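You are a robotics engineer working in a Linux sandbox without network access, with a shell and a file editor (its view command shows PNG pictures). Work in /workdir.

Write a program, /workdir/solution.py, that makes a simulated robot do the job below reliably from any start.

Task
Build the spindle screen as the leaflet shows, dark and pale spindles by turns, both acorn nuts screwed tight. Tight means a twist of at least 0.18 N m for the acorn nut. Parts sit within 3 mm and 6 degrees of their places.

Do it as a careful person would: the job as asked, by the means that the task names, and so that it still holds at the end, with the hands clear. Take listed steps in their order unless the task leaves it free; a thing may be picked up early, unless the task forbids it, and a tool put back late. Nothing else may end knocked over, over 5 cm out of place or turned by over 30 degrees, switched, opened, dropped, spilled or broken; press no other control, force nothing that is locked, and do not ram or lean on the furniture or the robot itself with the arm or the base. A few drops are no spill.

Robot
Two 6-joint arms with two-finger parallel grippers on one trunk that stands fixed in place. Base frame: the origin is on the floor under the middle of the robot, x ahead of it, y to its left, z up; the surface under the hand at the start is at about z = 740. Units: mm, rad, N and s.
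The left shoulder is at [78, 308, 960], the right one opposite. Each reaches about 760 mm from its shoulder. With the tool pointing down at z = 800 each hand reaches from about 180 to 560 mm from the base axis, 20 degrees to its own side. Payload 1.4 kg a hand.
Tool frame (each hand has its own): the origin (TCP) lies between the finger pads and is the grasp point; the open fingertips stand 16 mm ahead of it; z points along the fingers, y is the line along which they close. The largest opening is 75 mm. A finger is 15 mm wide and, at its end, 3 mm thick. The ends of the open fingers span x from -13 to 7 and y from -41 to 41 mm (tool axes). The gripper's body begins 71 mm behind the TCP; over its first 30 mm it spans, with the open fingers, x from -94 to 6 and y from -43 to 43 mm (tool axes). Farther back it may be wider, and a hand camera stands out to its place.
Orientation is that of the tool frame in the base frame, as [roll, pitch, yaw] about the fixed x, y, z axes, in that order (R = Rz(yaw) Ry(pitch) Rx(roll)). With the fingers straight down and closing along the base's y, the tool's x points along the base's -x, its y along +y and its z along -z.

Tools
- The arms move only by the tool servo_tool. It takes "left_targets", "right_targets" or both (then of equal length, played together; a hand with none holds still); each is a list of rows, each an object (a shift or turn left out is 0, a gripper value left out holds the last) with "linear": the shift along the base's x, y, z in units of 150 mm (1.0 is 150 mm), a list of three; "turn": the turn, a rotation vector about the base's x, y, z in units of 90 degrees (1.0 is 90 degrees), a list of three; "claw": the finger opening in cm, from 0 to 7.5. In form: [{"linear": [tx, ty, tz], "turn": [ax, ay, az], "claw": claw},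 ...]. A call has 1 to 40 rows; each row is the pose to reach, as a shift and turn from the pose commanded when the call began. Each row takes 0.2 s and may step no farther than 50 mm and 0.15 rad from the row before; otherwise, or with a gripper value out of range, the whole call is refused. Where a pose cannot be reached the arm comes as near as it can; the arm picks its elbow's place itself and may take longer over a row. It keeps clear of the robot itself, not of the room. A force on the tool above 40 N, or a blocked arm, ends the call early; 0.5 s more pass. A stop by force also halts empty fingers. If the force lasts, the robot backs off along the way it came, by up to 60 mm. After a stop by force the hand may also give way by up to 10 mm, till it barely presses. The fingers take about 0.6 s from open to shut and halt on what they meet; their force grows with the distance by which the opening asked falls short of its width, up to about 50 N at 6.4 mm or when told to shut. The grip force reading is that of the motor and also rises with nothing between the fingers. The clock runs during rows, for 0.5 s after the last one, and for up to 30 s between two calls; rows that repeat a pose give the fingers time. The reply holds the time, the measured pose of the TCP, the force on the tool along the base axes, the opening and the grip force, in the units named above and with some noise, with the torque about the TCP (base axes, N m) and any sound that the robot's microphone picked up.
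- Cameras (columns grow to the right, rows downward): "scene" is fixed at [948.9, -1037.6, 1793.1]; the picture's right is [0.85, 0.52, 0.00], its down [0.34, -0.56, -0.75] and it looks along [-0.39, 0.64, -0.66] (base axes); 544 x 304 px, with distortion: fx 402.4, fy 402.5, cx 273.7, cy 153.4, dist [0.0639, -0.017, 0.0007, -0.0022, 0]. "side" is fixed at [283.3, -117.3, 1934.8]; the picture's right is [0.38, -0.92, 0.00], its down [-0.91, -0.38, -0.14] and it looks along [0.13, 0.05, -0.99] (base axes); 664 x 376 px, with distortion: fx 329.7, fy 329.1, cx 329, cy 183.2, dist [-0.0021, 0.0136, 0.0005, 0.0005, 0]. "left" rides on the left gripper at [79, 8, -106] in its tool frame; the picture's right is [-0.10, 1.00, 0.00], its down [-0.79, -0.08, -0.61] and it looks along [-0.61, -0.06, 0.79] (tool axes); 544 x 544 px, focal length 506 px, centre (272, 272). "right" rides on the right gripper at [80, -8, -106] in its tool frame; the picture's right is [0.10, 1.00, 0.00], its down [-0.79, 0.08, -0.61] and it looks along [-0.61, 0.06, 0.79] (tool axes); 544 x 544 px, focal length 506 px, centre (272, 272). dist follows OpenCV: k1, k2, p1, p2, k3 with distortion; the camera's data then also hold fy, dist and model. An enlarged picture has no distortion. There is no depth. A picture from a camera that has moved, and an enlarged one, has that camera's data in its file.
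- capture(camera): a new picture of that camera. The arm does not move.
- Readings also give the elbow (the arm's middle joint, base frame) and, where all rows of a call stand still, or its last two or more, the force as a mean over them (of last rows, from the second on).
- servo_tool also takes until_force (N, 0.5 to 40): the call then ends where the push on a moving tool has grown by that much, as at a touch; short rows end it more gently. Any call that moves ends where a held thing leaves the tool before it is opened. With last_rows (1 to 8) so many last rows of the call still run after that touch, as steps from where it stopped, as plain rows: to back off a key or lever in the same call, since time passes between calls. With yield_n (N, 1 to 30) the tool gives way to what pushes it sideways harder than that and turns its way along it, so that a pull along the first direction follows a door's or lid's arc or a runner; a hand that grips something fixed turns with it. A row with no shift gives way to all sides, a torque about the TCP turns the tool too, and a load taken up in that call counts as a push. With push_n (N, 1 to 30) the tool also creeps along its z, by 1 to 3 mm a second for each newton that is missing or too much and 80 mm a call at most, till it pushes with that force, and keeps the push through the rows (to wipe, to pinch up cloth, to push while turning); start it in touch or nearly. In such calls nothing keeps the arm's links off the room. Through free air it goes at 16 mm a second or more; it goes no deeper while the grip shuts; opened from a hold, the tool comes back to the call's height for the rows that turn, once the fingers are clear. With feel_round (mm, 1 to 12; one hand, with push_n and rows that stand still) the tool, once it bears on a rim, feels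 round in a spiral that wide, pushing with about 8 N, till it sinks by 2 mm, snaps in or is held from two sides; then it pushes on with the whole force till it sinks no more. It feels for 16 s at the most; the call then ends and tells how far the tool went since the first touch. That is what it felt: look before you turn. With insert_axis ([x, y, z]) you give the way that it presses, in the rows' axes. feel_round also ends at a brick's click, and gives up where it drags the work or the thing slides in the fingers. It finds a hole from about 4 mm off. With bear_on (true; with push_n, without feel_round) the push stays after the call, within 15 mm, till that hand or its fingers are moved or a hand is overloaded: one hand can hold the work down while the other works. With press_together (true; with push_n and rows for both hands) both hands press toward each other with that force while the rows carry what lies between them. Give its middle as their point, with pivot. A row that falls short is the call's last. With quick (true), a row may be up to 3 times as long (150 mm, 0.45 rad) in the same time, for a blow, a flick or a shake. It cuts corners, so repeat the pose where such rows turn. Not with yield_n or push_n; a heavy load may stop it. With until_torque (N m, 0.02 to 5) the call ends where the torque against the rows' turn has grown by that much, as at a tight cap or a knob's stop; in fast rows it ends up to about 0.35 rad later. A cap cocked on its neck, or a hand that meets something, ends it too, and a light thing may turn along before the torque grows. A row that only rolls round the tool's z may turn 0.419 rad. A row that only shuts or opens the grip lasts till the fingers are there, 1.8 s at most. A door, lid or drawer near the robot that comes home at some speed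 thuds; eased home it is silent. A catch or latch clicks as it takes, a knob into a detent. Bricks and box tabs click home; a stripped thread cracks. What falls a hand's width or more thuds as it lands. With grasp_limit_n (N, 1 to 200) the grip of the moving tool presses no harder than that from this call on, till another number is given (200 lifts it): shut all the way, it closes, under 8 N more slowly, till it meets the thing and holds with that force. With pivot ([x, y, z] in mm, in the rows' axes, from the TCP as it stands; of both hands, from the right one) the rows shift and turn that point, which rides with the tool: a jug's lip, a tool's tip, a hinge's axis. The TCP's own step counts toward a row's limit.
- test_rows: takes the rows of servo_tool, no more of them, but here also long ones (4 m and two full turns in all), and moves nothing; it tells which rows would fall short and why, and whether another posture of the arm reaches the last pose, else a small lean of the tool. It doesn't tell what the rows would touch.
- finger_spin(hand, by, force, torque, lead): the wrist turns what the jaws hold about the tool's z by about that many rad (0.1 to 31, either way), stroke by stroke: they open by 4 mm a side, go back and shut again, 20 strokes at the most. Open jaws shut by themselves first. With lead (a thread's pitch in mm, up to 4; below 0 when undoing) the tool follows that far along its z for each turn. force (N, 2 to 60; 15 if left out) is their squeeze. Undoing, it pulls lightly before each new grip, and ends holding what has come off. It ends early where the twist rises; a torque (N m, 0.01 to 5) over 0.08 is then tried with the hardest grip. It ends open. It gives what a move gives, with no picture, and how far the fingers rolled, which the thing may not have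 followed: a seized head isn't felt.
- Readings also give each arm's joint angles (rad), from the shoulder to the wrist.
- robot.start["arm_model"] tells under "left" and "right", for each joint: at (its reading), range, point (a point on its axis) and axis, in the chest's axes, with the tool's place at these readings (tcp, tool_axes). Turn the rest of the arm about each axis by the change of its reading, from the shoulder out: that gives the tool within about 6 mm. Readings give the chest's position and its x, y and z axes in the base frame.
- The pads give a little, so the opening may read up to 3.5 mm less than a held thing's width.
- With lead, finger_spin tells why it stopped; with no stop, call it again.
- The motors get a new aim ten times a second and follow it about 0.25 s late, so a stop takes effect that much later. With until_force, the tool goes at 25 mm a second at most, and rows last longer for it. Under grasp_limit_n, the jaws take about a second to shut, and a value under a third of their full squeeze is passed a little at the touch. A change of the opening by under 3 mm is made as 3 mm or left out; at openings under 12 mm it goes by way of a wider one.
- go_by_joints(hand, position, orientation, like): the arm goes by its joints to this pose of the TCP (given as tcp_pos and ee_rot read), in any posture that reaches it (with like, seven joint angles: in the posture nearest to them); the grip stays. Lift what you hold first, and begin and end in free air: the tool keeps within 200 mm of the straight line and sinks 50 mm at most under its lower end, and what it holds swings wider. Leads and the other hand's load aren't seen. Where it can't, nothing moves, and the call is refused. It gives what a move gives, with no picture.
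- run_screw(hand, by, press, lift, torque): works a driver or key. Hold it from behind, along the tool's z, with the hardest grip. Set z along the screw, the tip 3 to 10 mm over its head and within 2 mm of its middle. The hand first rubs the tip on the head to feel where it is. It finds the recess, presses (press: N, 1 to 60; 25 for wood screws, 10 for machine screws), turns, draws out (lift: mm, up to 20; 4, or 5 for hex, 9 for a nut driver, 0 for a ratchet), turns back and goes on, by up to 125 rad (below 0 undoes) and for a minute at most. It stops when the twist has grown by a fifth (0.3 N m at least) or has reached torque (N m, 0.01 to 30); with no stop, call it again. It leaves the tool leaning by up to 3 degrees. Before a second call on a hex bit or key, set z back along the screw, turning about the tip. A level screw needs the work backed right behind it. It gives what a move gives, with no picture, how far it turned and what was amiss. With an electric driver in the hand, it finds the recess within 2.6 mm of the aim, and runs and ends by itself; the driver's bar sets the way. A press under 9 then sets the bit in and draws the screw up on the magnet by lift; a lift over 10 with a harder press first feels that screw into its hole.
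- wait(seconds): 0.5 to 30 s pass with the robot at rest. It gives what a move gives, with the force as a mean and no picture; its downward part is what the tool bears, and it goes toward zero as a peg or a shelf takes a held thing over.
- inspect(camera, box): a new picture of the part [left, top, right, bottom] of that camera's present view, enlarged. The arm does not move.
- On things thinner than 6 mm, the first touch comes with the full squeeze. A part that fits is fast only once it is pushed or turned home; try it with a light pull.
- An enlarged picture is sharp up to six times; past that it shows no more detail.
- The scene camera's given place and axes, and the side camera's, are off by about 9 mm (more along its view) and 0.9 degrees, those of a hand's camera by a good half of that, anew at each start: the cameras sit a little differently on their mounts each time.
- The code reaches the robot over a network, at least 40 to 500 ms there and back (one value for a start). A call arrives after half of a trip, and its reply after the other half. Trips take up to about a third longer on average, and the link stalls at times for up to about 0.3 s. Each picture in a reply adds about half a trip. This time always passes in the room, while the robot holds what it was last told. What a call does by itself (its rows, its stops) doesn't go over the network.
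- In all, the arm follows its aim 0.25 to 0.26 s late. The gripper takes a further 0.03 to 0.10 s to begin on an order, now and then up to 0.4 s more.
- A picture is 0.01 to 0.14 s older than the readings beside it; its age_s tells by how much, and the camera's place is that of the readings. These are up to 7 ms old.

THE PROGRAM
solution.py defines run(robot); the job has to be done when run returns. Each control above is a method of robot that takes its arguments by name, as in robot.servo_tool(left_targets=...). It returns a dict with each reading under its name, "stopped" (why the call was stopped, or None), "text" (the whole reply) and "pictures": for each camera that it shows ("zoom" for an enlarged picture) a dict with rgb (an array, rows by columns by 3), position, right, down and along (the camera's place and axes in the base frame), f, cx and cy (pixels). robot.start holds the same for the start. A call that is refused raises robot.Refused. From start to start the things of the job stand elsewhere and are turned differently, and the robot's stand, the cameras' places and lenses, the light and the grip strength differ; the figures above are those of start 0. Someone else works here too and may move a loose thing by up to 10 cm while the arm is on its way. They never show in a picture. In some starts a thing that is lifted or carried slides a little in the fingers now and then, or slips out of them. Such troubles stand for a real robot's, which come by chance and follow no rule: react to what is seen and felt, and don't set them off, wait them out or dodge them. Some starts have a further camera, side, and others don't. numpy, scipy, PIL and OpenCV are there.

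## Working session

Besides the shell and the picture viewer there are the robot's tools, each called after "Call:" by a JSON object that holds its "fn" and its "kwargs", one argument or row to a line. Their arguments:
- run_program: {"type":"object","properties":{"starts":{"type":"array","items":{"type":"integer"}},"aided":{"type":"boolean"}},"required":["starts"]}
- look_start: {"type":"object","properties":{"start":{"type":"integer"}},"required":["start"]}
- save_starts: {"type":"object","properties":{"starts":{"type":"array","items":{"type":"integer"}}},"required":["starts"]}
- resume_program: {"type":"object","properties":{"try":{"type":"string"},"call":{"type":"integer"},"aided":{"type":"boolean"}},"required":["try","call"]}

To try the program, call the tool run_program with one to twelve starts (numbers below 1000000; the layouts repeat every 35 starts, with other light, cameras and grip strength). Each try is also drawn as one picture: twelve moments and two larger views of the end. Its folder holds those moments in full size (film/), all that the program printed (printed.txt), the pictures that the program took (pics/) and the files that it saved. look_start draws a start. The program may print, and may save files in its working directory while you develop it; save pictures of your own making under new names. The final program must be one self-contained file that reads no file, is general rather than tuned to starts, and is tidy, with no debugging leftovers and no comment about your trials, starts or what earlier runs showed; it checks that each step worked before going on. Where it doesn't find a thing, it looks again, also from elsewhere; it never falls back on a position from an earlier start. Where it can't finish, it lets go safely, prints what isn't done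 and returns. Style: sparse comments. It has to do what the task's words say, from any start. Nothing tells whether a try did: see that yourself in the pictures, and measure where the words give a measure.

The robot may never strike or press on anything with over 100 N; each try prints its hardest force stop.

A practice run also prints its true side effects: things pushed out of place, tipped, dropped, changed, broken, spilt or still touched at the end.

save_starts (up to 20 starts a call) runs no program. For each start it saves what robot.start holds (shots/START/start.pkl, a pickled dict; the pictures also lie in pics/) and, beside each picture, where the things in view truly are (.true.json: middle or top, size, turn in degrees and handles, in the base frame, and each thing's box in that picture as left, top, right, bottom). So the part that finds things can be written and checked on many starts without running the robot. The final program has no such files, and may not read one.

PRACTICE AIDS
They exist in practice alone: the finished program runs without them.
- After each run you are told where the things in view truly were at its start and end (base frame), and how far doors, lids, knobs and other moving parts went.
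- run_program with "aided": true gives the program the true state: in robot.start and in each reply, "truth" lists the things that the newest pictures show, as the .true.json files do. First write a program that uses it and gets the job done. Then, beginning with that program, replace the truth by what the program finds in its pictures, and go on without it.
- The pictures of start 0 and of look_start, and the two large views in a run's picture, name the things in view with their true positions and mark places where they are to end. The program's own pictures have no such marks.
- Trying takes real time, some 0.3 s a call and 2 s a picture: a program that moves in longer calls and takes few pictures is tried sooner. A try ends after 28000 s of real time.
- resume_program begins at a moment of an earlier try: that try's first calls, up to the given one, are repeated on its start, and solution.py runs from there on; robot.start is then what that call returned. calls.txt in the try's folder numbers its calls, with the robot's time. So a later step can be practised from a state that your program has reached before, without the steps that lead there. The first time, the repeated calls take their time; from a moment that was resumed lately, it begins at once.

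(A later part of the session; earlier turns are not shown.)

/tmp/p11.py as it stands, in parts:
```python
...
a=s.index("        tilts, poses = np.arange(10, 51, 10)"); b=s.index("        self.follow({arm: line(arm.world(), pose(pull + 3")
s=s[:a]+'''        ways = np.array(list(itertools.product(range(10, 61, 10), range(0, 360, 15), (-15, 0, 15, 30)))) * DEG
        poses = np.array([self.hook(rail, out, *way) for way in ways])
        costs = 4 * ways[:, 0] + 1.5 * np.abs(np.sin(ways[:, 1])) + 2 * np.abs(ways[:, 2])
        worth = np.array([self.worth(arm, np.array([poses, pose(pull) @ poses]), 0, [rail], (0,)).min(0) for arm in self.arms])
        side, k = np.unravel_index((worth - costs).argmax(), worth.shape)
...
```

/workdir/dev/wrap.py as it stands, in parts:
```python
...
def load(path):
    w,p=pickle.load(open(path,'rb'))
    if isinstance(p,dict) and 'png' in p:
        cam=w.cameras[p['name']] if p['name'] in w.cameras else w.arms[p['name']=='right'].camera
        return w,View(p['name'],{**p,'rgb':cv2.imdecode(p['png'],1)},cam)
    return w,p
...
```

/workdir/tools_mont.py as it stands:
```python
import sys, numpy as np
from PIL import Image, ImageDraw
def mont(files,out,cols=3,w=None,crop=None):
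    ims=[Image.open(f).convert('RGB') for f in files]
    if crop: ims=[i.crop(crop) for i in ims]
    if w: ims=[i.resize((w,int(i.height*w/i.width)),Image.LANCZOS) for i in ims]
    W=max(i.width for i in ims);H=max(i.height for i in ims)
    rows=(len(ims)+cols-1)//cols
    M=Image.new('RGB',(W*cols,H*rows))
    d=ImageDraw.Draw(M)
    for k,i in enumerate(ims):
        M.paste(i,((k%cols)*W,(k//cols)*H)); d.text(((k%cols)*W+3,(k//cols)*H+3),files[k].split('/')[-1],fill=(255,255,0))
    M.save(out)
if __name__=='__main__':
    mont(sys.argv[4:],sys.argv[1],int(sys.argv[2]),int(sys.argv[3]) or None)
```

```bash
cd /workdir; ls runs/036_start1301/pics | head -8; awk '$2>960 && $2<1130' runs/036_start1301/calls.txt | awk '{printf "%s:%s:%s ", $1,$2,substr($4,1,3)}'; echo; ls runs/036_start1301/pics/*.png | sed 's/.*\///' | tr '\n' ' ' | cut -c1500-5200; cat dev/full.py; cat dev/wrap.py
```

```text
000_left.json
000_left.png
000_right.json
000_right.png
000_scene.json
000_scene.png
000_side.json
000_side.png
528:960.5:ser 529:962.9:ser 530:963.1:cap 531:966.6:ser 532:966.8:cap 533:972.9:ser 534:974.2:ser 535:975.5:ser 536:982.5:ser 537:987.8:ser 538:988.1:cap 539:989.8:ser 540:990.0:cap 541:991.5:ser 542:992.8:ser 543:993.0:cap 544:994.5:ser 545:995.9:ser 546:997.2:ser 547:1003.4:ser 548:1004.8:ser 549:1010.4:ser 550:1015.1:ser 551:1015.3:ins 552:1016.0:ins 553:1022.1:ser 554:1024.9:ser 555:1025.1:cap 556:1026.7:ser 557:1027.0:cap 558:1029.5:ser 559:1029.7:cap 560:1034.7:ser 561:1034.9:cap 562:1040.4:ser 563:1041.7:ser 564:1042.0:cap 565:1047.2:ser 566:1047.5:cap 567:1051.3:ser 568:1051.5:cap 569:1057.4:ser 570:1060.6:ser 571:1060.8:cap 572:1066.9:ser 573:1068.2:ser 574:1068.5:cap 575:1073.1:ser 576:1073.3:cap 577:1077.5:ser 578:1077.7:cap 579:1081.7:ser 580:1082.1:cap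 581:1088.0:ser 582:1093.6:ser 583:1095.5:ser 584:1095.7:cap 585:1099.9:ser 586:1100.1:cap 587:1105.6:ser 588:1105.8:cap 589:1110.0:ser 590:1110.3:cap 591:1116.1:ser 592:1116.3:cap 593:1122.2:ser 594:1125.0:ser 595:1125.2:cap 596:1129.9:ser 
g 327_right.png 330_right.png 336_right.png 340_right.png 348_right.png 351_right.png 353_right.png 356_right.png 363_right.png 366_right.png 374_right.png 377_right.png 379_right.png 385_right.png 391_right.png 394_right.png 402_right.png 406_right.png 408_right.png 412_right.png 418_right.png 423_right.png 434_right.png 437_left.png 439_left.png 442_left.png 452_left.png 455_left.png 464_left.png 467_left.png 469_left.png 472_left.png 479_left.png 483_left.png 491_left.png 494_left.png 496_left.png 499_left.png 506_left.png 509_left.png 517_left.png 520_left.png 523_left.png 525_left.png 533_left.png 540_right.png 542_right.png 547_right.png 554_right.png 557_left.png 559_left.png 563_right.png 570_right.png 571_left.png 582_left.png 584_left.png 591_right.png 593_right.png 596_right.png 604_zoom.png 605_zoom.png 609_left.png 611_left.png 613_left.png 615_left.png 618_right.png 620_left.png 622_right.png 625_left.png 628_left.png 630_right.png 632_left.png 635_right.png 639_left.png 641_left.png 643_right.png 645_left.png 647_right.png 650_left.png 652_left.png 654_right.png 657_left.png 659_right.png 662_left.png 664_left.png 666_right.png 668_left.png 670_right.png 673_left.png 676_left.png 678_right.png 680_left.png 684_right.png 687_zoom.png 688_zoom.png 691_left.png 693_left.png 695_left.png 697_left.png 699_right.png 701_left.png 703_right.png 706_left.png 709_left.png 712_right.png 714_left.png 716_right.png 720_left.png 722_left.png 724_right.png 726_left.png 728_right.png 731_left.png 733_left.png 735_right.png 737_left.png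 740_right.png 743_left.png 746_left.png 748_right.png 750_left.png 752_right.png 755_left.png 758_left.png 760_right.png 762_left.png 764_right.png 767_zoom.png 768_zoom.png 771_left.png 772_zoom.png 773_zoom.png 775_left.png 777_left.png 779_left.png 781_left.png 783_right.png 785_left.png 787_right.png 790_left.png 793_left.png 795_right.png 797_left.png 799_right.png 802_left.png 805_left.png 807_right.png 810_left.png 812_right.png 815_left.png 817_left.png 819_right.png 821_left.png 823_right.png 826_left.png 828_left.png 830_right.png 832_left.png 834_right.png 839_left.png 842_left.png 844_right.png 846_left.png 848_right.png 851_zoom.png 852_zoom.png 855_left.png 857_left.png 859_left.png 861_left.png 863_right.png 865_left.png 867_right.png 870_left.png 872_left.png 875_right.png 877_left.png 879_right.png 882_left.png 885_left.png 887_right.png 889_left.png 891_right.png 894_left.png 896_left.png 898_right.png 900_left.png 902_right.png 905_left.png 909_left.png 911_right.png 913_left.png 915_right.png 918_left.png 921_left.png 923_right.png 925_left.png 928_right.png 931_zoom.png 932_zoom.png 935_left.png 937_left.png 939_left.png 941_left.png 943_right.png 945_left.png 947_right.png 951_left.png 954_left.png 956_right.png 958_left.png 960_right.png 964_left.png 966_left.png 968_right.png 970_left.png 972_right.png 975_left.png 978_left.png 980_right.png 982_left.png 984_right.png 986_left.png 989_left.png 991_right.png 993_left.png 995_right.png 998_left.png 
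import sys; sys.path.insert(0,'/workdir/dev')
from wrap import *
import main as M
def run(robot,resume=None,skip=0):
    w=begin(robot,resume=resume)
    def job():
        for k,(name,step) in enumerate(w.steps()):
            if k<skip: continue
            note('=====',k,name)
            try: w.persist(step)
            except Trouble as e: note('GAVE UP',name,e); print('GAVE UP',name,e); w.give_up(); return
            checkpoint(w,'%02d'%(k+1))
        print('DONE')
    guarded(job)
"""dev wrapper: logging, overlays, checkpoints"""
import sys,os,copy,traceback,io; sys.path.insert(0,'/workdir/dev')
from util import *
import main as M
class Rec:
    def __init__(s,robot): s.r=robot; s.start=robot.start; s.Refused=robot.Refused; s.n=0; s.t=0; s.truth=None
    def __getattr__(s,name):
        f=getattr(s.r,name)
        def g(**k):
            s.n+=1; r=f(**k); s.t=r.get('time',s.t); s.truth=r.get('truth') or s.truth
            if r.get('stopped') or 'short by' in r['text'] or name not in('servo_tool','capture','inspect','test_rows'): note('!!',name,r.get('stopped'),[l for l in r['text'].split('\n') if not l.startswith(('left_','right_','chest','time'))])
            elif any(x in r['text'] for x in('thud','click','crack','sound','heard')): note('SOUND',[l for l in r['text'].split('\n') if not l.startswith(('left_','right_','chest','time'))])
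            return r
        return g
REC=None; LOG=None; T0=time.time(); NP=[0]
def fmt(v):
    if isinstance(v,(float,np.floating)): return '%.2f'%v
    if isinstance(v,np.ndarray) and v.shape==(6,): return '%s %s'%(v[:3].round(1),np.degrees(v[3:]).round(1))
    if isinstance(v,np.ndarray): return str(v.round(1))
    if isinstance(v,Body): return v.name
    return str(v)
def note(*a):
    line='[%d %.0fs] '%(REC.n if REC else 0,REC.t if REC else 0)+' '.join(fmt(v) for v in a)
    if LOG: LOG.write(line+'\n'); LOG.flush()
    else: print(line)
M.note=note
def dump(w,path,extra=None):
    r=w.robot; w.robot=None; wide=w.wide
    try: pickle.dump((w,extra),open(path,'wb'))
    finally: w.robot=r
def slim(view):
    return dict(name=view.name,png=cv2.imencode('.png',view.rgb)[1],f=view.f,cx=view.centre[0],cy=view.centre[1])
def load(path):
    w,p=pickle.load(open(path,'rb'))
    if isinstance(p,dict) and 'png' in p:
        cam=w.cameras[p['name']] if p['name'] in w.cameras else w.arms[p['name']=='right'].camera
        return w,View(p['name'],{**p,'rgb':cv2.imdecode(p['png'],1)},cam)
    return w,p
def instrument(keep=True):
    os.makedirs('ov',exist_ok=True); depth=[0]
    def wrapm(name):
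        f=getattr(World,name)
        def g(w,view,*a,**k):
            if depth[0]: return f(w,view,*a,**k)
            NP[0]+=1; n=NP[0]; t=time.process_time()
            if keep: dump(w,'ov/%03d.pkl'%n,slim(view))
            C=view.camera.world(); depth[0]=1
            try: th=f(w,view,*a,**k)
            finally: depth[0]=0
            d=difference(C,view.camera.world())
            note('  pic',n,view.name,name,'%.1fs'%(time.process_time()-t),'jump %.1f %.1f'%(np.linalg.norm(d[:3]),np.degrees(np.linalg.norm(d[3:]))),'n',len(th),'bad',[b.name for b in th if not th[b]])
            cv2.imwrite('ov/%03d.jpg'%n,overlay(w,view,th,text='%d %s'%(n,view.name))[...,::-1],[1,88])
            return th
        setattr(World,name,g)
    wrapm('study'); wrapm('explore')
def begin(robot,keep=True,resume=None):
    global REC,LOG
    REC=Rec(robot); LOG=open('log.txt','w'); instrument(keep)
    if resume:
        w,n=pickle.load(open(resume,'rb')); w.robot=REC; REC.n=n
        for a in w.arms: a.update(robot.start); a.__dict__.setdefault("calibrated",True)
    else: w=M.Builder(REC)
    return w
def checkpoint(w,name):
    dump(w,'ck_%s.pkl'%name,REC.n); note('CHECKPOINT',name,REC.n)
def guarded(f):
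    try: f()
    except Exception: note('CRASH',traceback.format_exc()); print(traceback.format_exc()[-600:])
    note('END real %.0fs cpu %.0fs'%(time.time()-T0,time.process_time()))
```

```bash
cd /workdir; sed -n 835,1235p dev/clean.py
```

```text
                H = np.einsum("ni,nij->nj", normal, view.flow(X))
                normal_matrix = H.T @ (weight[:, None] * H)
                information += A.T @ normal_matrix @ A
                pull += A.T @ (H.T @ (weight * offset) + normal_matrix @ A @ moved)
                match[body] = np.mean((np.abs(offset) < rough) * np.clip(strength / 0.015 - 0.4, 0, 1)), len(X)
            P = belief.posterior(information)
            belief.nudge(P @ pull - moved)
            moved = P @ pull
            surprise = moved @ (pull - information @ moved)
        belief.P = P
        return match, surprise

    @staticmethod
    def blur(view, body, local, P):
        H = view.flow(apply(body.world(), local[::4])).reshape(-1, 6)
        A = body.twists() - view.camera.twists()
        return np.sqrt(2 * np.mean((H @ (A @ P @ A.T) * H).sum(1)))

    def colours(self, view):
        """What each cell of the table looks like, as masks."""
        if view.colours is None or way(view.colours[0], view.camera.world()) > 2:
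            view.colours = view.camera.world(), self.classify(view)
        return view.colours[1]

    def classify(self, view):
        X = Grid.points(self.LEVEL)
        seen = view.covers(X, 1)
        seen[seen] = ~self.hidden(view, X[seen])
        a, b, level = view.tints(X)
        if view.name not in self.table_tint:
            k = seen & (X[..., 0] > 250) & (level > 45)
            counts, *bins = np.histogram2d(a[k], b[k], 70, [(-0.7, 0.7)] * 2)
            i, j = np.unravel_index(cv2.GaussianBlur(counts, (0, 0), 1).argmax(), counts.shape)
            k &= np.hypot(a - bins[0][i] - 0.01, b - bins[1][j] - 0.01) < 0.06
            self.table_tint[view.name] = [np.median(c[k]) for c in (a, b, level)]
        a0, b0, level0 = self.table_tint[view.name]
        a, b = a - a0, b - b0
        table = seen & (np.abs(a + b) < 0.2) & (np.abs(a - b) < 0.2)
        red = seen & (a > 0.36) & (a > 0.2 + 0.42 * b)
        yellow = seen & ~red & (b > 0.42) & (a > 0.15)
        bright = seen & ~(table | red | yellow) & (level > 0.4 * level0)
        return {"table": table, "red": red, "yellow": yellow, "bright": bright}

    def shadow(self, view, X):
        """Where points seem to lie on the level that the search looks at."""
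        eye = view.eye()
        return eye + (X - eye) * ((TABLE + self.LEVEL - eye[2]) / np.minimum(X[:, 2] - eye[2], -20))[:, None]

    def search(self, view, colours, body, top, near=None):
        """Best place of a standing body by colour: its merit, its pose, and how sure that is."""
        X = Grid.points(0)
        allowed = Grid.grown(top, 6) if near is None else norm(X - near[:3, 3], axis=2) < 135
        taken = Grid.cover(self.shadow(view, apply(other.world(), solid.points))
                           for other in self.bodies if other is not body and other.present() for solid in other.solids)
        taken = Grid.grown(taken, 3) & ~colours["table"]
        free = ~taken & Grid.grown(top, 25)
        red, yellow, bright = (np.float32(colours[name] & free) for name in ("red", "yellow", "bright"))
        table, seen = np.float32(colours["table"]), np.float32(sum(colours.values()) > 0)
        likeness = {"red": red - 0.5 * yellow - 0.5 * bright, "yellow": yellow + 0.3 * red - 0.3 * bright,
                    "bright": bright + 0.5 * (yellow - red), "any": red + bright}
        patches = [("any", body.points)] if body.dropped and len(body.patches) > 1 else body.patches
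        layers = [likeness[name] - table - 0.5 * seen * ~free for name, _ in patches]
        layers.append(table - red - yellow + 0.5 * seen * ~free * (1 - table))
        hits = np.argwhere((likeness[patches[0][0]] > 0.5) & Grid.grown(allowed, np.abs(body.points).max()))
        if len(hits) < 12:
            return 0.0, pose(), np.zeros(3)
        half = int(np.hypot(*body.points[:, :2].max(0)) / Grid.CELL) + 18
        lo, hi = np.maximum(hits.min(0) - half // 2, 0), hits.max(0) + half // 2
        crop = np.s_[lo[0]:hi[0], lo[1]:hi[1]]
        middle = X[tuple(np.median(hits, 0).astype(int))][:2] if near is None else near[:2, 3]
        round_body = isinstance(body.solids[0], Lathe)
        yaws = np.arange(0, 180, 2.5) * DEG if near is None else yaw_of(near) + np.arange(-45, 46, 2.5) * DEG
        yaws = yaws[:1] if round_body else yaws
        merits = []
        for yaw in yaws:
            stencil = np.zeros((2 * half + 1,) * 2, np.uint8)
            for k, (_, points) in enumerate(patches):
                shape = self.shadow(view, apply(flat(*middle, yaw), points))[:, :2] - middle
                Grid.fill(stencil, np.round(shape / Grid.CELL) + half, k + 1)
            core = stencil * ~Grid.grown(stencil == 0, 4)
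            ring = Grid.grown(stencil, 14) & ~Grid.grown(stencil, 4)
            parts = [core == k + 1 for k in range(len(patches))] + [ring]
            shares = [0.55 / len(patches)] * len(patches) + [0.45]
            merit = 0
            for layer, part, share in zip(layers, parts, shares):
                fits, shown = (cv2.filter2D(np.float32(image[crop]), -1, np.float32(part / max(part.sum(), 1)),
                                            borderType=cv2.BORDER_CONSTANT) for image in (layer, seen))
                merit = merit + share * fits * (0.7 / np.maximum(shown, 0.35) + 0.3)
            merits.append(merit)
        merits = np.where(allowed[crop], merits, -1)
        k, i, j = np.nonzero(merits >= merits.max() - 0.015)
        close = np.c_[X[crop][i, j, :2], yaws[k]]
        best = close[merits[k, i, j].argmax()]
        T = flat(*best)
        off = np.c_[(close[:, :2] - best[:2]) @ T[:2, :2], wrap(close[:, 2] - best[2], np.pi)]
        off = off[np.hypot(off[:, 0], off[:, 1]) < np.abs(body.points).max()]
        return merits.max(), T, np.hypot(np.sqrt((off ** 2).mean(0)), (4, 4, (15 if round_body else 1.5) * DEG))


class World(Vision):
    """The kit's parts, and how pictures find and follow them."""

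    STANDING = spread(40, 0.05, 0.03, 10)
    SEATED = spread(0.25, 0.3, 1.0, 0)
    failures = 0

    def __init__(self, start):
        belief = Belief()
        arms = [Arm(belief, name, start) for name in ("left", "right")]
        self.cameras = {name: Frame(belief, None, camera_pose(picture), spread(8, 14, 0.8, 0.8))
                        for name, picture in start["pictures"].items() if name in ("scene", "side")}
        self.plinth, self.pierced, self.inlaid = make_plinth(belief), make_rail(belief, False), make_rail(belief, True)
        self.racks = {shade: make_rack(belief, shade) for shade in SPINDLE_HALF}
        self.nuts = [make_nut(belief) for _ in range(2)]
        self.loose = [self.plinth, self.pierced, self.inlaid, *self.racks.values(), *self.nuts]
        self.spindles = []
        for (shade, rack), (x, y) in itertools.product(self.racks.items(), SLOTS):
            self.spindles.append(make_spindle(belief, shade))
            self.spindles[-1].put(rack, pose((x, y, PIN)), self.SEATED)
        super().__init__(belief, arms, self.loose + self.spindles)
        self.bare = np.zeros(Grid.SHAPE, bool)

    def riders(self, body):
        return [other for other in self.bodies if other.parent is body and other.known]

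    def family(self, body):
        return [body] + [kin for rider in self.riders(body) for kin in self.family(rider)]

    def pooled(self, match, body):
        """The match of a body together with all that stands on it, and how many points that rests on."""
        rows = np.array([match[kin] for kin in self.family(body) if kin in match] + [(0, 1e-6)])
        return np.average(rows[:, 0], weights=np.minimum(rows[:, 1], 60)), rows[:, 1].sum()

    def calibrate_camera(self, arm, view):
        """Places a hand's camera by the fingers that it sees."""
        hulls = [Hull((FINGER + (0, arm.opening / 2, 0)) * (1, side, 1), FINGER_EDGES) for side in (1, -1)]
        fingers = Body(self.belief, "fingers", hulls)
        fingers.put(arm, pose(), np.zeros(6))
        saved = self.belief.save()
        if self.fit(view, [fingers], screened=False)[0].get(fingers, (0,))[0] < 0.75:
            self.belief.restore(saved)
            return False
        return True

    def unsettle(self, body, shift, turn):
        """A held part may slide between the pads and swivel about their middle, but hardly move across them."""
        x, y, z, middle = inv(body.T)[:3].T
        swivel = turn * DEG * np.r_[np.cross(middle, y), y]
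        ways = np.array([np.r_[shift * x, 0, 0, 0], np.r_[shift * z, 0, 0, 0], swivel])
        self.belief.P[np.ix_(body.slots, body.slots)] += ways.T @ ways

    def study(self, view):
        """Updates the belief from a picture. Gives, for each body in view, whether it was there."""
        belief = self.belief
        for body in self.bodies:
            if body.present():
                body.loosen(spread(0.05, 0, 0, 0.02) if body.parent is None else
                            spread(0.15, 0.15, 0.2, 0.1) if body.parent in self.arms else spread(0.02, 0.02, 0.1, 0))
        saved = belief.save()
        match, surprise = self.fit(view, self.bodies)
        poor = [body for body, (merit, _) in match.items() if merit < self.least_match(body)]
        if not poor and surprise < 45:
            return dict.fromkeys(match, True)
        belief.restore(saved)
        if surprise >= 45:
            for body in match:
                body.loosen(spread(3, 0, 0, 0.7) if body.parent is None else
                            spread(0.7, 0.7, 1, 0.5) if body.parent in self.arms else spread(0.2, 1, 1.5, 0))
                if body.parent in self.arms:
                    self.unsettle(body, 1.5, 2)
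            if view.camera.parent is not None:
                view.camera.parent.loosen(2 * Arm.WANDER)
        gone = [body for body in self.loose + self.spindles if body.parent is None and body.known
                and self.pooled(match, body)[0] < self.least_match(body) and self.pooled(match, body)[1] > 1]
        rest = [body for body in match if body not in poor and body.root() not in gone]
        there = dict.fromkeys(match, False)
        there.update(self.verdicts(self.fit(view, rest)[0]))
        for body in gone:
            if self.pooled(match, body)[1] >= 12:
                there.update(self.refit(view, body, spread(4, 0, 0, 1.2)) or self.find(view, body, body.T))
        for body in poor:
            if body.parent is None:
                there[body] |= body not in gone
            elif not there[body] and (body.root() not in gone or there.get(body.root())):
                sd = spread(1.5, 1.5, 2.5, 1.5) if body.parent in self.arms else spread(0.3, 3, 2, 0)
                there.update(self.refit(view, body, sd))
        for rack in self.racks.values():
            seen = [there[spindle] for spindle in self.riders(rack) if spindle in there]
            if there.get(rack) and len(seen) > 2 and np.mean(seen) < 0.5:
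                there.update(self.find(view, rack, rack.T))
        return there

    def may_have_fallen(self, body):
        return body.parent is None and (body.dropped if is_rail(body) else self.failures > 0 and body in self.nuts)

    def least_match(self, body):
        """A nut on its side still looks much like an upright one."""
        return self.GOOD + 0.15 * (body in self.nuts and self.may_have_fallen(body))

    def verdicts(self, match):
        return {body: merit >= self.GOOD for body, (merit, _) in match.items()}

    def refit(self, view, body, sd):
        saved = self.belief.save()
        body.loosen(sd)
        if body.parent in self.arms:
            self.unsettle(body, 5, 8)
        match = self.fit(view, self.family(body))[0]
        if self.pooled(match, body)[0] >= self.GOOD + 0.15:
            return {**self.verdicts(match), body: True}
        self.belief.restore(saved)
        return {}

    def table_top(self, colours=None):
        """The table's outline, as far as it has been seen."""
        bare = np.uint8(self.bare if colours is None else self.bare | colours["table"])
        broad = cv2.morphologyEx(bare, cv2.MORPH_OPEN, np.ones((15, 15)))
        _, labels, stats, _ = cv2.connectedComponentsWithStats(broad)
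        area = np.r_[0, stats[1:, cv2.CC_STAT_AREA]]
        cells = np.argwhere((area > 0.15 * area.max())[labels])
        return Grid.fill(np.zeros(Grid.SHAPE, np.uint8), cells) > 0 if len(cells) else bare > 0

    def find(self, view, body, near=None):
        """Looks for a loose body, anywhere or around its last place. Gives what was then matched."""
        known, body.known = body.known, False
        colours = self.colours(view)
        merit, T, sd = self.search(view, colours, body, self.table_top(colours), near)
        body.known = known
        # With nothing else to mistake it for, a poorer likeness will do.
        unmistakable = near is not None or body is self.inlaid or sum(not other.known for other in self.loose) == 1
        if merit <= (0.43 if unmistakable else 0.6) or sd[0] >= 15:
            return {}
        if is_rail(body) and not body.dropped and self.rail_at(view, colours, T) is not body:
            return {}
        if body in self.racks.values() and near is None and all(len(self.riders(r)) == 7 for r in self.racks.values()):
            body = self.racks[self.shade_at(view, colours, T)]
        return {} if body.known and near is None else self.lay(view, body, T, sd)

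    def lay(self, view, body, T, sd):
        """Tries the ways in which a body may rest at this place, and keeps the best that fits."""
        saved, best = self.belief.save(), (self.GOOD + (0.16 if body is self.pierced else 0.08), None, {})
        former = yaw_of(body.T)
        places = [T, T @ flat(0, 0, np.pi, 0)] if body in self.racks.values() or self.riders(body) else [T]
        if self.may_have_fallen(body) and (is_rail(body) or view.name not in self.cameras):
            yaws = np.arange(0, 360, 180 if is_rail(body) else 30) * DEG
            places += [T @ flat(0, 0, yaw, 0) @ body.on_side for yaw in yaws]
        for place in places:
            self.belief.restore(saved)
            body.put(None, place, self.STANDING)
            B = body.level()[[0, 1, 5]] @ np.linalg.solve(body.own_twists(), body.twists() - view.camera.twists())
            match = self.fit(view, self.family(body), self.belief.posterior(B.T / sd ** 2 @ B))[0]
            if body in match and match[body][0] >= self.GOOD and not self.overlaps(body):
                worth = 0.5 * match[body][0] + 0.5 * np.mean([m for m, _ in match.values()])
                worth += -0.06 if body.fallen() else 0.03 * np.cos(yaw_of(body.T) - former)
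                if body is self.inlaid and body.dropped:
                    worth += self.inlay_match(view) - 0.85
                if worth > best[0]:
                    best = worth, self.belief.save(), self.verdicts(match)
        self.belief.restore(best[1] or saved)
        return best[2]

    def overlaps(self, nut):
        """A rack's corner can pass for a nut, but no nut stands where a rack does."""
        return nut in self.nuts and any(rack.solids[0].distance(apply(inv(rack.world()), nut.at(0, 0, 14))) < 6
                                        for rack in self.racks.values() if rack.known)

    def inlay_match(self, view):
        """The share of the inlaid rail's visible surface that shows inlay and wood where they should be."""
        rail, colours = self.inlaid, self.colours(view)
        faces = [(y, 23, 0, 1) for y in (-6, 0, 6)] + [(y, -1, 0, -1) for y in (-7, 0, 7)]
        faces += [(side * y, z, side, 0) for side in (1, -1) for y, z in ((18, 17), (14, 4), (14, 9))]
        x, y, z, ny, nz = np.array([(x, *face) for x in range(-135, 136, 5) for face in faces], float).T
        X = apply(rail.world(), np.c_[x, y, z])
        facing = (np.c_[0 * x, ny, nz] @ rail.world()[:3, :3].T * unit(view.eye() - X)).sum(1)
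        cells = self.shadow(view, X)
        weight = np.maximum(facing, 0) * ~self.hidden(view, X, [rail]) * Grid.read(sum(colours.values()) > 0, cells)
        return np.average(Grid.read(colours["red"], cells) == (nz < 1), weights=weight + 1e-9)

    def rail_at(self, view, colours, T):
        """The pierced rail shows bare wood along the middle of its top."""
        X = self.shadow(view, apply(T, [(x, y, RAIL_HEIGHT) for x in range(-135, 136, 5) for y in (-3, 0, 3)]))
        seen = Grid.read(sum(colours.values()) > 0, X)
        if seen.mean() < 0.15:
            return None
        return self.pierced if Grid.read(colours["red"], X)[seen].mean() > 0.5 else self.inlaid

    def shade_at(self, view, colours, T):
        """A rack with dark spindles shows patches of dark brown."""
        cells = Grid.cover([apply(T, corners((-95, -47, 0), (95, 47, 0)))])
        level = view.tints(Grid.points(self.LEVEL))[2]
        dark = colours["red"] & (level < 0.6 * np.median(level[cells & colours["yellow"]]))
        return "dark" if dark[cells].mean() > 0.05 else "pale"

    def explore(self, view):
        """Studies a picture, and searches all of it for the parts that are still missing."""
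        there = self.study(view)
        for body in self.loose + list(self.racks.values()):
            if not body.known:
                there.update(self.find(view, body))
        self.bare |= self.colours(view)["table"]
        return there
# ---------------------------------------------------------------- moving and looking

def gaps(poses, balls, parts, cloud, walls):
    """For each pose, the least gap from its balls and solid parts to a cloud of balls and to solid walls."""
    distance, nearest = cKDTree(cloud[:, :3]).query(balls[..., :3], 3)
    gap = (np.min([(distance - cloud[nearest, 3]).min(-1)] + [wall.distance(balls[..., :3]) for wall in walls], 0)
           - balls[..., 3]).min(1)
    for T, solid in parts:
        X = apply(poses @ T, solid.points)
        gap = np.min([gap] + [wall.distance(X).min(1) for wall in walls], 0)
        lo, hi = X.min(1), X.max(1)
        near = cloud[((cloud[:, :3] > lo.min(0) - 80) & (cloud[:, :3] < hi.max(0) + 80)).all(1)]
        pad = near[:, 3:] + 30
        k, j = np.nonzero(((near[:, :3] + pad > lo[:, None]) & (near[:, :3] - pad < hi[:, None])).all(2))
        if len(k):
            back = inv(poses @ T)[k]
            local = np.einsum("nab,nb->na", back[:, :3, :3], near[j, :3]) + back[:, :3, 3]
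            np.minimum.at(gap, k, solid.distance(local) - near[j, 3])
    return gap


class Motion(World):
    """Moves that keep clear of what the world holds, and pictures that keep it up to date."""

    def __init__(self, robot):
        super().__init__(robot.start)
        self.robot, self.dead_ends = robot, []
        self.sizes = {name: np.array(picture["rgb"].shape[1::-1]) for name, picture in robot.start["pictures"].items()}
        self.wide = {name: View(name, robot.start["pictures"][name], camera) for name, camera in self.cameras.items()}

    def other(self, arm):
        return self.arms[arm is self.arms[0]]

    def call(self, control, **arguments):
        reply = getattr(self.robot, control)(**arguments)
        for arm in self.arms:
            arm.update(reply)
        return reply

    def send(self, commands, claw=None, **options):
        """Plays commanded poses, one a row. Gives whether they all ran."""
        count = max(len(poses) for poses in commands.values())
        for first in range(0, count, 24):
            rows, last = {}, {}
            for arm, poses in commands.items():
                poses = [arm.within_limits(poses[min(k, len(poses) - 1)]) for k in range(first, min(first + 24, count))]
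                changes = [difference(arm.command, T) for T in poses]
                rows[arm.name + "_targets"] = [{"linear": list(c[:3] / 150), "turn": list(c[3:] / (np.pi / 2)),
                                                **({} if claw is None else {"claw": claw / 10})} for c in changes]
                last[arm] = poses[-1]
            reply = self.call("servo_tool", **rows, **options)
            halted = bool(reply["stopped"]) or "short by" in reply["text"]
            for arm in commands:
                arm.command = arm.reading if halted else last[arm]
            self.check_holds()
            if halted:
                return False
        return True

    def check_holds(self):
        for arm in self.arms:
            if arm.held and arm.opening < 4:
                body, arm.held = arm.held, None
                self.forget(body)
                body.dropped = True
                self.claw([arm], 40)
                raise Trouble(f"the {body.name} slipped out of the fingers")

    def forget(self, body):
        body.place(None, body.world(), np.zeros(6))
        body.known = False

    def follow(self, paths, claw=None, step=22.0, free=True, **options):
        """Takes tools through true poses, in step. In free air, notes how far they rest from their commands."""
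        commands = {arm: [arm.command] for arm in paths}
        for stage in zip(*paths.values()):
            goals = {arm: shifted(arm.reading_for(T), arm.lag) for arm, T in zip(paths, stage)}
            count = int(max(way(commands[arm][-1], T) for arm, T in goals.items()) / step) + 1
            for arm, T in goals.items():
                commands[arm] += between(commands[arm][-1], T, count)
        done = self.send({arm: poses[claw is None:] + poses[-1:] for arm, poses in commands.items()}, claw, **options)
        for arm in paths if done and free else ():
            arm.lag = difference(arm.reading, arm.command)
        return done

    def nudge(self, arm, shift, step=8.0, **options):
        poses = line(arm.command, pose(shift) @ arm.command, step)
        return self.send({arm: poses + poses[-1:]}, **options)

    def claw(self, arms, opening, **options):
        self.send({arm: [arm.command] * 2 for arm in arms}, opening, **options)

    def steer(self, goals, point=(0, 0, 0), turn=(0, 0, 0), drop=False, **options):
        """Takes up part of the way to true poses; with friction in the joints, all of it would overshoot."""
        commands = {}
        for arm, goal in goals.items():
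            T = arm.world()
            lever = T[:3, :3] @ point
            shift = (apply(goal, point) - apply(T, point)) * (0.6, 0.6, 1 if drop else 0.7)
            spin = difference(T, goal)[3:] * turn
```

```bash
cd /workdir/runs/036_start1301/pics; python /workdir/tools_mont.py /tmp/m.png 5 320 000_side.png 582_left.png 591_right.png 593_right.png 596_right.png 604_zoom.png 605_zoom.png 609_left.png 611_left.png 613_left.png 615_left.png 618_right.png 620_left.png 622_right.png 625_left.png 628_left.png 630_right.png 632_left.png 635_right.png 639_left.png
```

```text
(no output)
```

View /tmp/m.png

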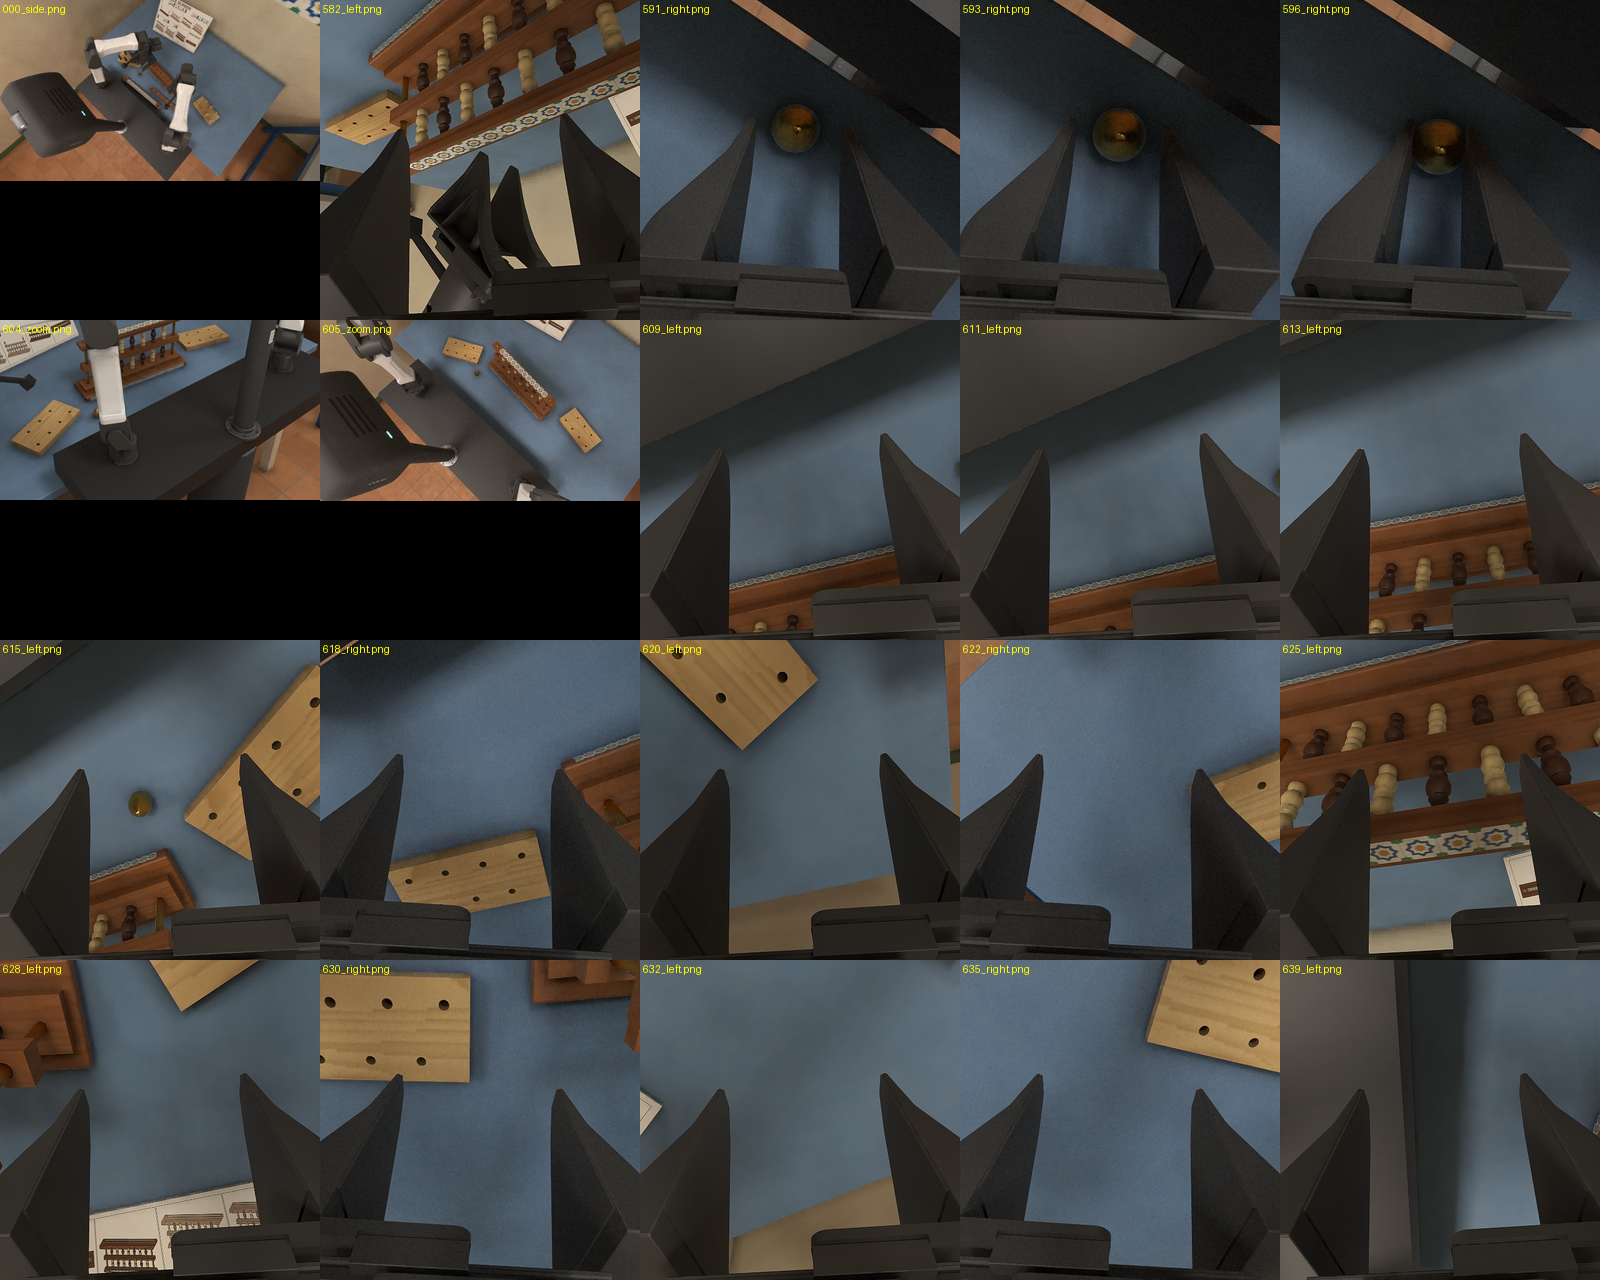

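```bash
cd /workdir/runs/036_start1301/pics; python - <<'E'
import json,glob,numpy as np
for f in sorted(glob.glob('*.json'),key=lambda f:int(f.split('_')[0])):
    n=int(f.split('_')[0])
    if 590<=n<=690 and 'zoom' not in f:
        j=json.load(open(f)); p=np.array(j['position']); a=np.array(j['along']); t=(755-p[2])/a[2]
        print(f,p.round(),(p+t*a).round())
E
python /workdir/tools_mont.py /tmp/m.png 3 540 604_zoom.png 605_zoom.png 609_left.png 641_left.png 643_right.png 647_right.png 684_right.png 687_zoom.png 688_zoom.png
```

```text
591_right.json [ 202. -181.  924.] [ 207. -156.  755.]
593_right.json [ 197. -181.  907.] [ 205. -161.  755.]
596_right.json [ 192. -184.  900.] [ 199. -164.  755.]
609_left.json [ 145.   82. 1058.] [257.  17. 755.]
611_left.json [ 145.   82. 1058.] [247.  24. 755.]
613_left.json [ 168.   12. 1049.] [322. -53. 755.]
615_left.json [ 179.  318. 1042.] [342. 239. 755.]
618_right.json [ 208. -219. 1054.] [ 342. -278.  755.]
620_left.json [ 276.  395. 1044.] [329. 577. 755.]
622_right.json [ 217. -428. 1052.] [ 344. -505.  755.]
625_left.json [ 263.   41. 1036.] [601. -65. 755.]
628_left.json [ 353.  280. 1021.] [599. 259. 755.]
630_right.json [ 371. -238. 1030.] [ 567. -265.  755.]
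632_left.json [ 452.  355. 1026.] [591. 559. 755.]
635_right.json [ 365. -493. 1024.] [ 574. -482.  755.]
639_left.json [ 169.  109. 1038.] [178. -88. 755.]
641_left.json [ 148.  312. 1052.] [231. 219. 755.]
643_right.json [ 170. -329. 1066.] [ 201. -234.  755.]
645_left.json [  84.  474. 1046.] [251. 535. 755.]
647_right.json [ 182. -395. 1051.] [ 244. -531.  755.]
650_left.json [ 207.   84. 1041.] [309. -79. 755.]
652_left.json [ 177.  318. 1042.] [333. 244. 755.]
654_right.json [ 220. -363. 1048.] [ 307. -232.  755.]
657_left.json [ 275.  395. 1044.] [326. 576. 755.]
659_right.json [ 282. -394. 1051.] [ 333. -539.  755.]
662_left.json [ 326.  237. 1096.] [ 617. -139.  755.]
664_left.json [ 474.  181. 1041.] [621. 313. 755.]
666_right.json [ 400. -185. 1030.] [ 571. -281.  755.]
668_left.json [ 355.  430. 1030.] [540. 514. 755.]
670_right.json [ 432. -314.  992.] [ 558. -522.  755.]
673_left.json [ 170.  111. 1044.] [177. -80. 755.]
676_left.json [ 165.  232. 1056.] [256. 314. 755.]
678_right.json [ 173. -326. 1066.] [ 218. -233.  755.]
680_left.json [ 214.  396. 1047.] [219. 573. 755.]
684_right.json [ 218. -392. 1053.] [ 226. -543.  755.]
```

View /tmp/m.png

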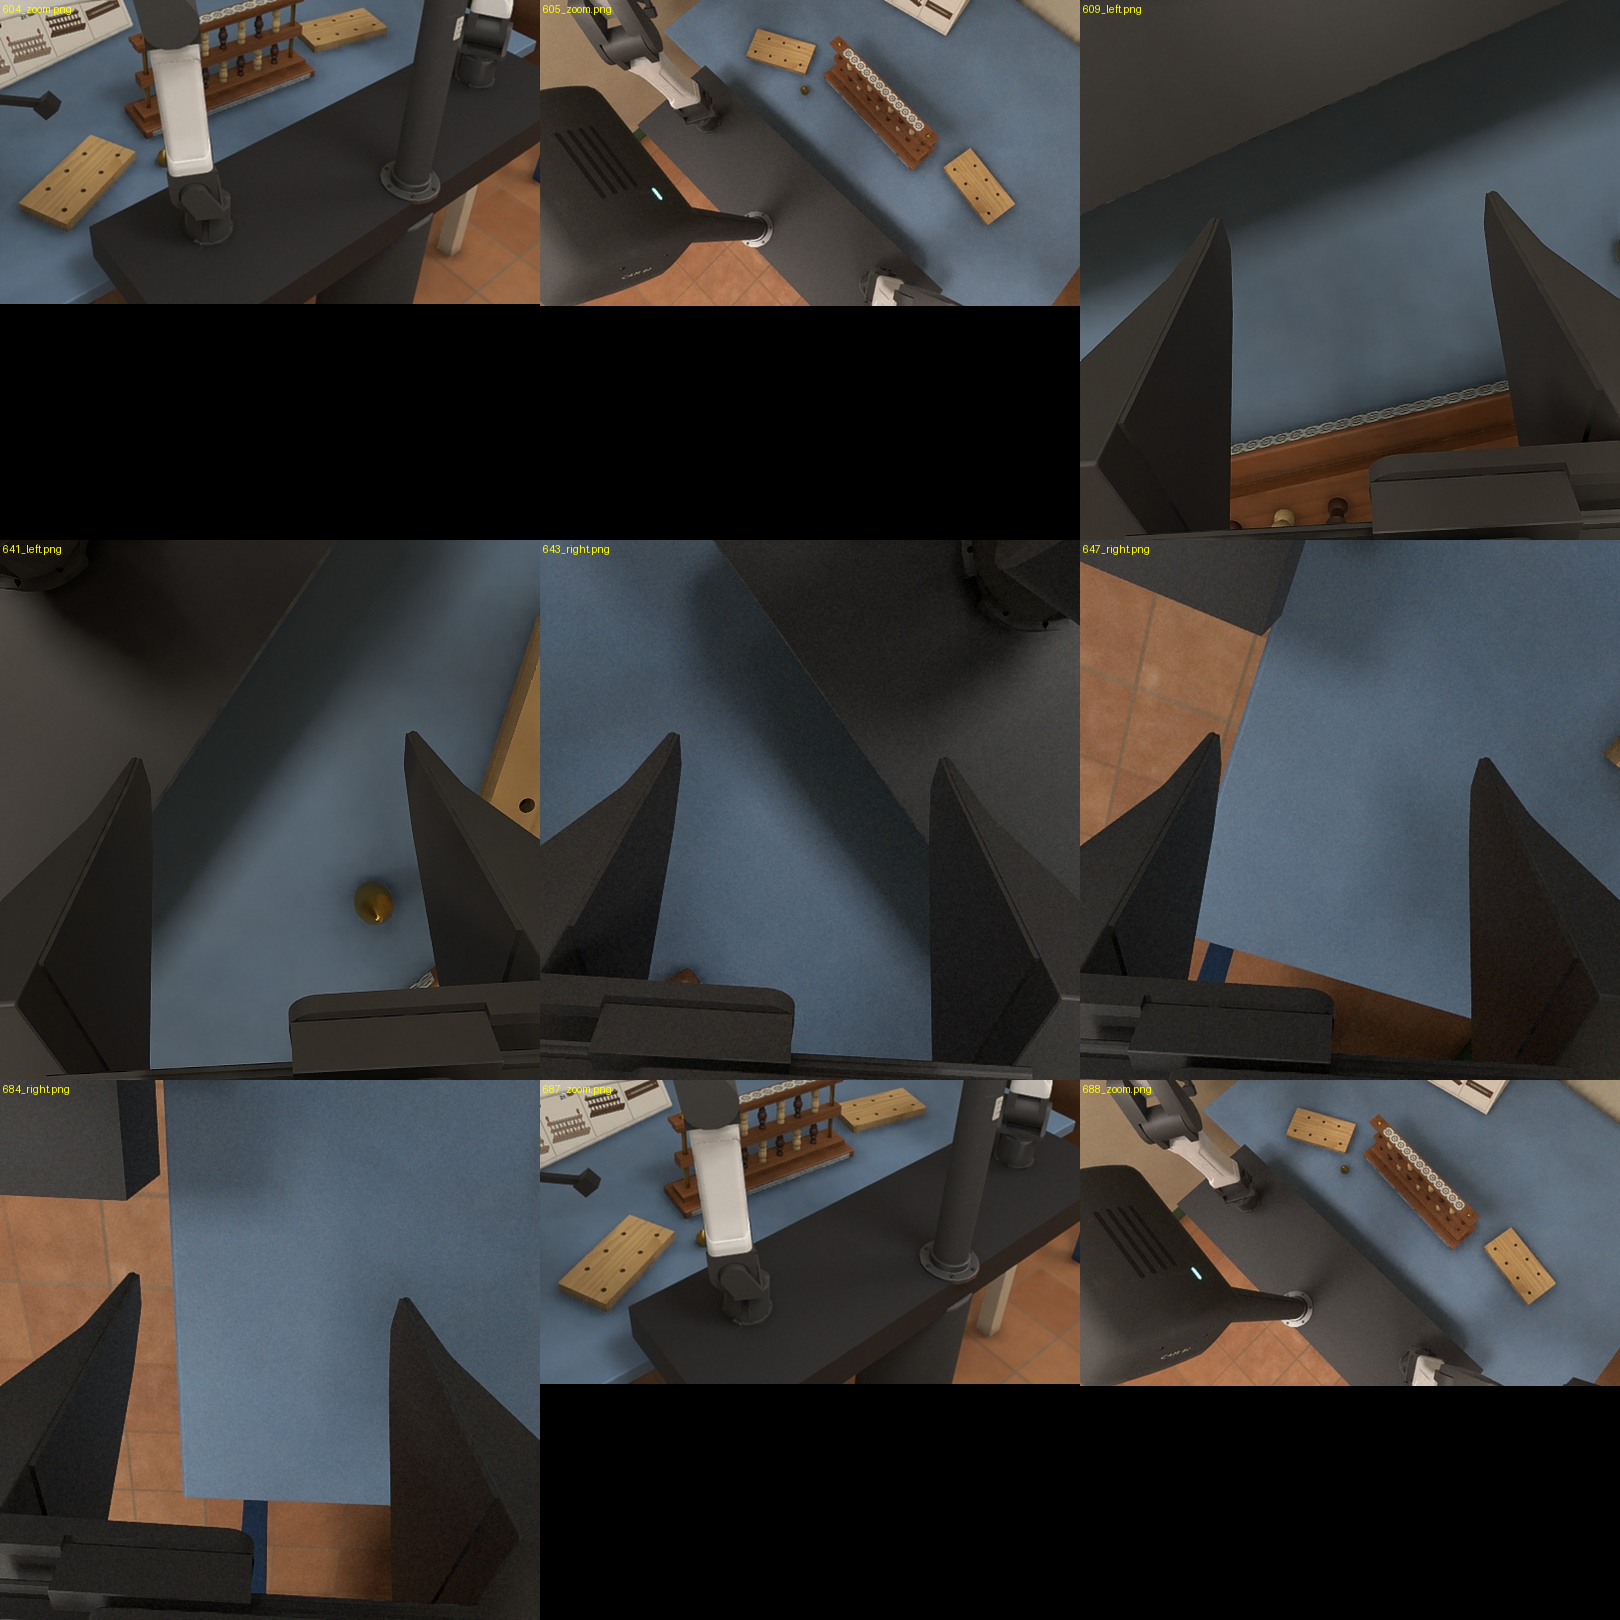

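```bash
cd /workdir/runs/036_start1305/pics; python - <<'E'
import json,glob,numpy as np
L=[]
for f in sorted(glob.glob('*.png'),key=lambda f:int(f.split('_')[0])):
    L.append(f[:-4].replace('_left','L').replace('_right','R').replace('_zoom','Z'))
print(' '.join(L))
E
F=$(ls *.png | sort -n | sed -n 5,44p); python /workdir/tools_mont.py /tmp/m.png 8 240 $F
```

```text
000_scene 000L 000R 000_side 002Z 003Z 007L 010L 012L 015L 019L 023R 026R 029R 031R 036R 043R 045R 051R 057R 068R 078L 080L 083L 092L 101L 105L 108L 122R 128L 131L 142R 144R 158R 161L 163L 166L 177L 180L 189L 192L 202L 206L 216L 220L 222L 225L 233L 237L 245L 249L 251L 257L 264L 267L 275L 279L 281L 284L 290L 293L 302L 306R 314R 316R 319R 326R 331R 339R 342R 345R 348R 354R 358R 368R 371R 373R 376R 382R 386R 395R 398R 401L 403L 408L 417L 420R 422R 426L 430L 433R 437L 442L 444R 447L 454L 456R 460L 465L 467R 471L 479L 482R 484R 488L 494L 496R 500L 505L 507R 510L 514L 516R 520L 524L 526R 529L 537L 546L 554R 556R 561R 566R 570L 573L 578R 581R 583L 588R 593R 595L 598R 603R 605L 608R 613R 615L 618R 626Z 627Z 631L 633L 635L 640R 643L 645L 648R 655R 656L 677L 679L 683R 690R 692R 700R 705R 710R 720R 723R 725R 729R 736R 740R 745R 748R 754R 757R 763R 766R 772R 775R 782R 786R 793R 796R 802R 805R 813R 818R 827R 830R 832R 835R 842R 845L 849R 854R 862R 865R 870R 872R 877L 880R 882R 887R 896R 901R 909R 912R 915R 920R 926R 929R 937R 941L 947L 949L 955L 963L 967L 973L 977L 982L 985L 990L 994L 999L 1002L 1009L 1013L 1022L 1027L 1029L 1034L 1040L 1045L 1054L 1057L 1059L 1066L 1073L 1076L 1084L 1087L 1091R 1095L 1100R 1104R 1106R 1112L 1117R 1118Z 1119Z 1121R 1123R 1126L 1128L 1130R 1133L 1135R 1138L 1140L 1142R 1144L 1147R 1150L 1152L 1154R 1156L 1158R 1161L 1163L 1165R 1167L 1169R 1172L 1174L 1176R 1178L 1180R 1183L 1187L 1190R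 1192L 1194R 1197Z 1198Z 1200R 1202R 1205L 1207L 1209R 1211L 1213R 1216L 1218L 1220R 1222L 1224R 1227L 1230L 1232R 1234L 1236R 1239L 1241L 1243R 1245L 1247R 1250L 1252L 1254R 1256L 1258R 1261L 1264L 1266R 1268L 1270R 1273Z 1274Z 1278R 1281R 1283L 1284Z 1285Z 1287R 1289R 1293L 1295L 1297R 1299L 1301R 1304L 1306L 1308R 1310L 1312R 1315L 1317L 1320R 1322L 1324R 1327L 1329L 1331R 1333L 1335R 1338L 1340L 1342R 1344L 1346R 1349L 1351L 1353R 1356L 1358R 1361Z 1362Z 1365R 1367R 1373L 1375L 1377R 1379L 1381R 1384L 1386L 1388R 1390L 1392R 1395L 1397L 1400R 1402L 1405R 1408L 1410L 1412R 1414L 1416R 1421L 1424L 1426R 1428L 1430R 1433L 1435L 1438R 1441L 1444R 1447Z 1448Z 1451R 1453R 1458L 1460L 1462R 1464L 1466R 1469L 1471L 1473R 1476L 1478R 1481L 1483L 1486R 1488L 1491R 1494L 1496L 1498R 1500L 1502R 1505L 1507L 1509R 1511L 1513R 1516L 1519L 1521R 1523L 1525R 1528Z 1529Z 1531R 1533R 1539L 1541L 1544R 1546L 1548R 1551L 1554L 1556R 1558L 1560R 1563L 1566L 1568R 1570L 1572R 1575L 1577L 1579R 1581L 1583R 1586L 1589L 1592R 1594L 1596R 1599L 1601L 1603R 1605L 1607R
```

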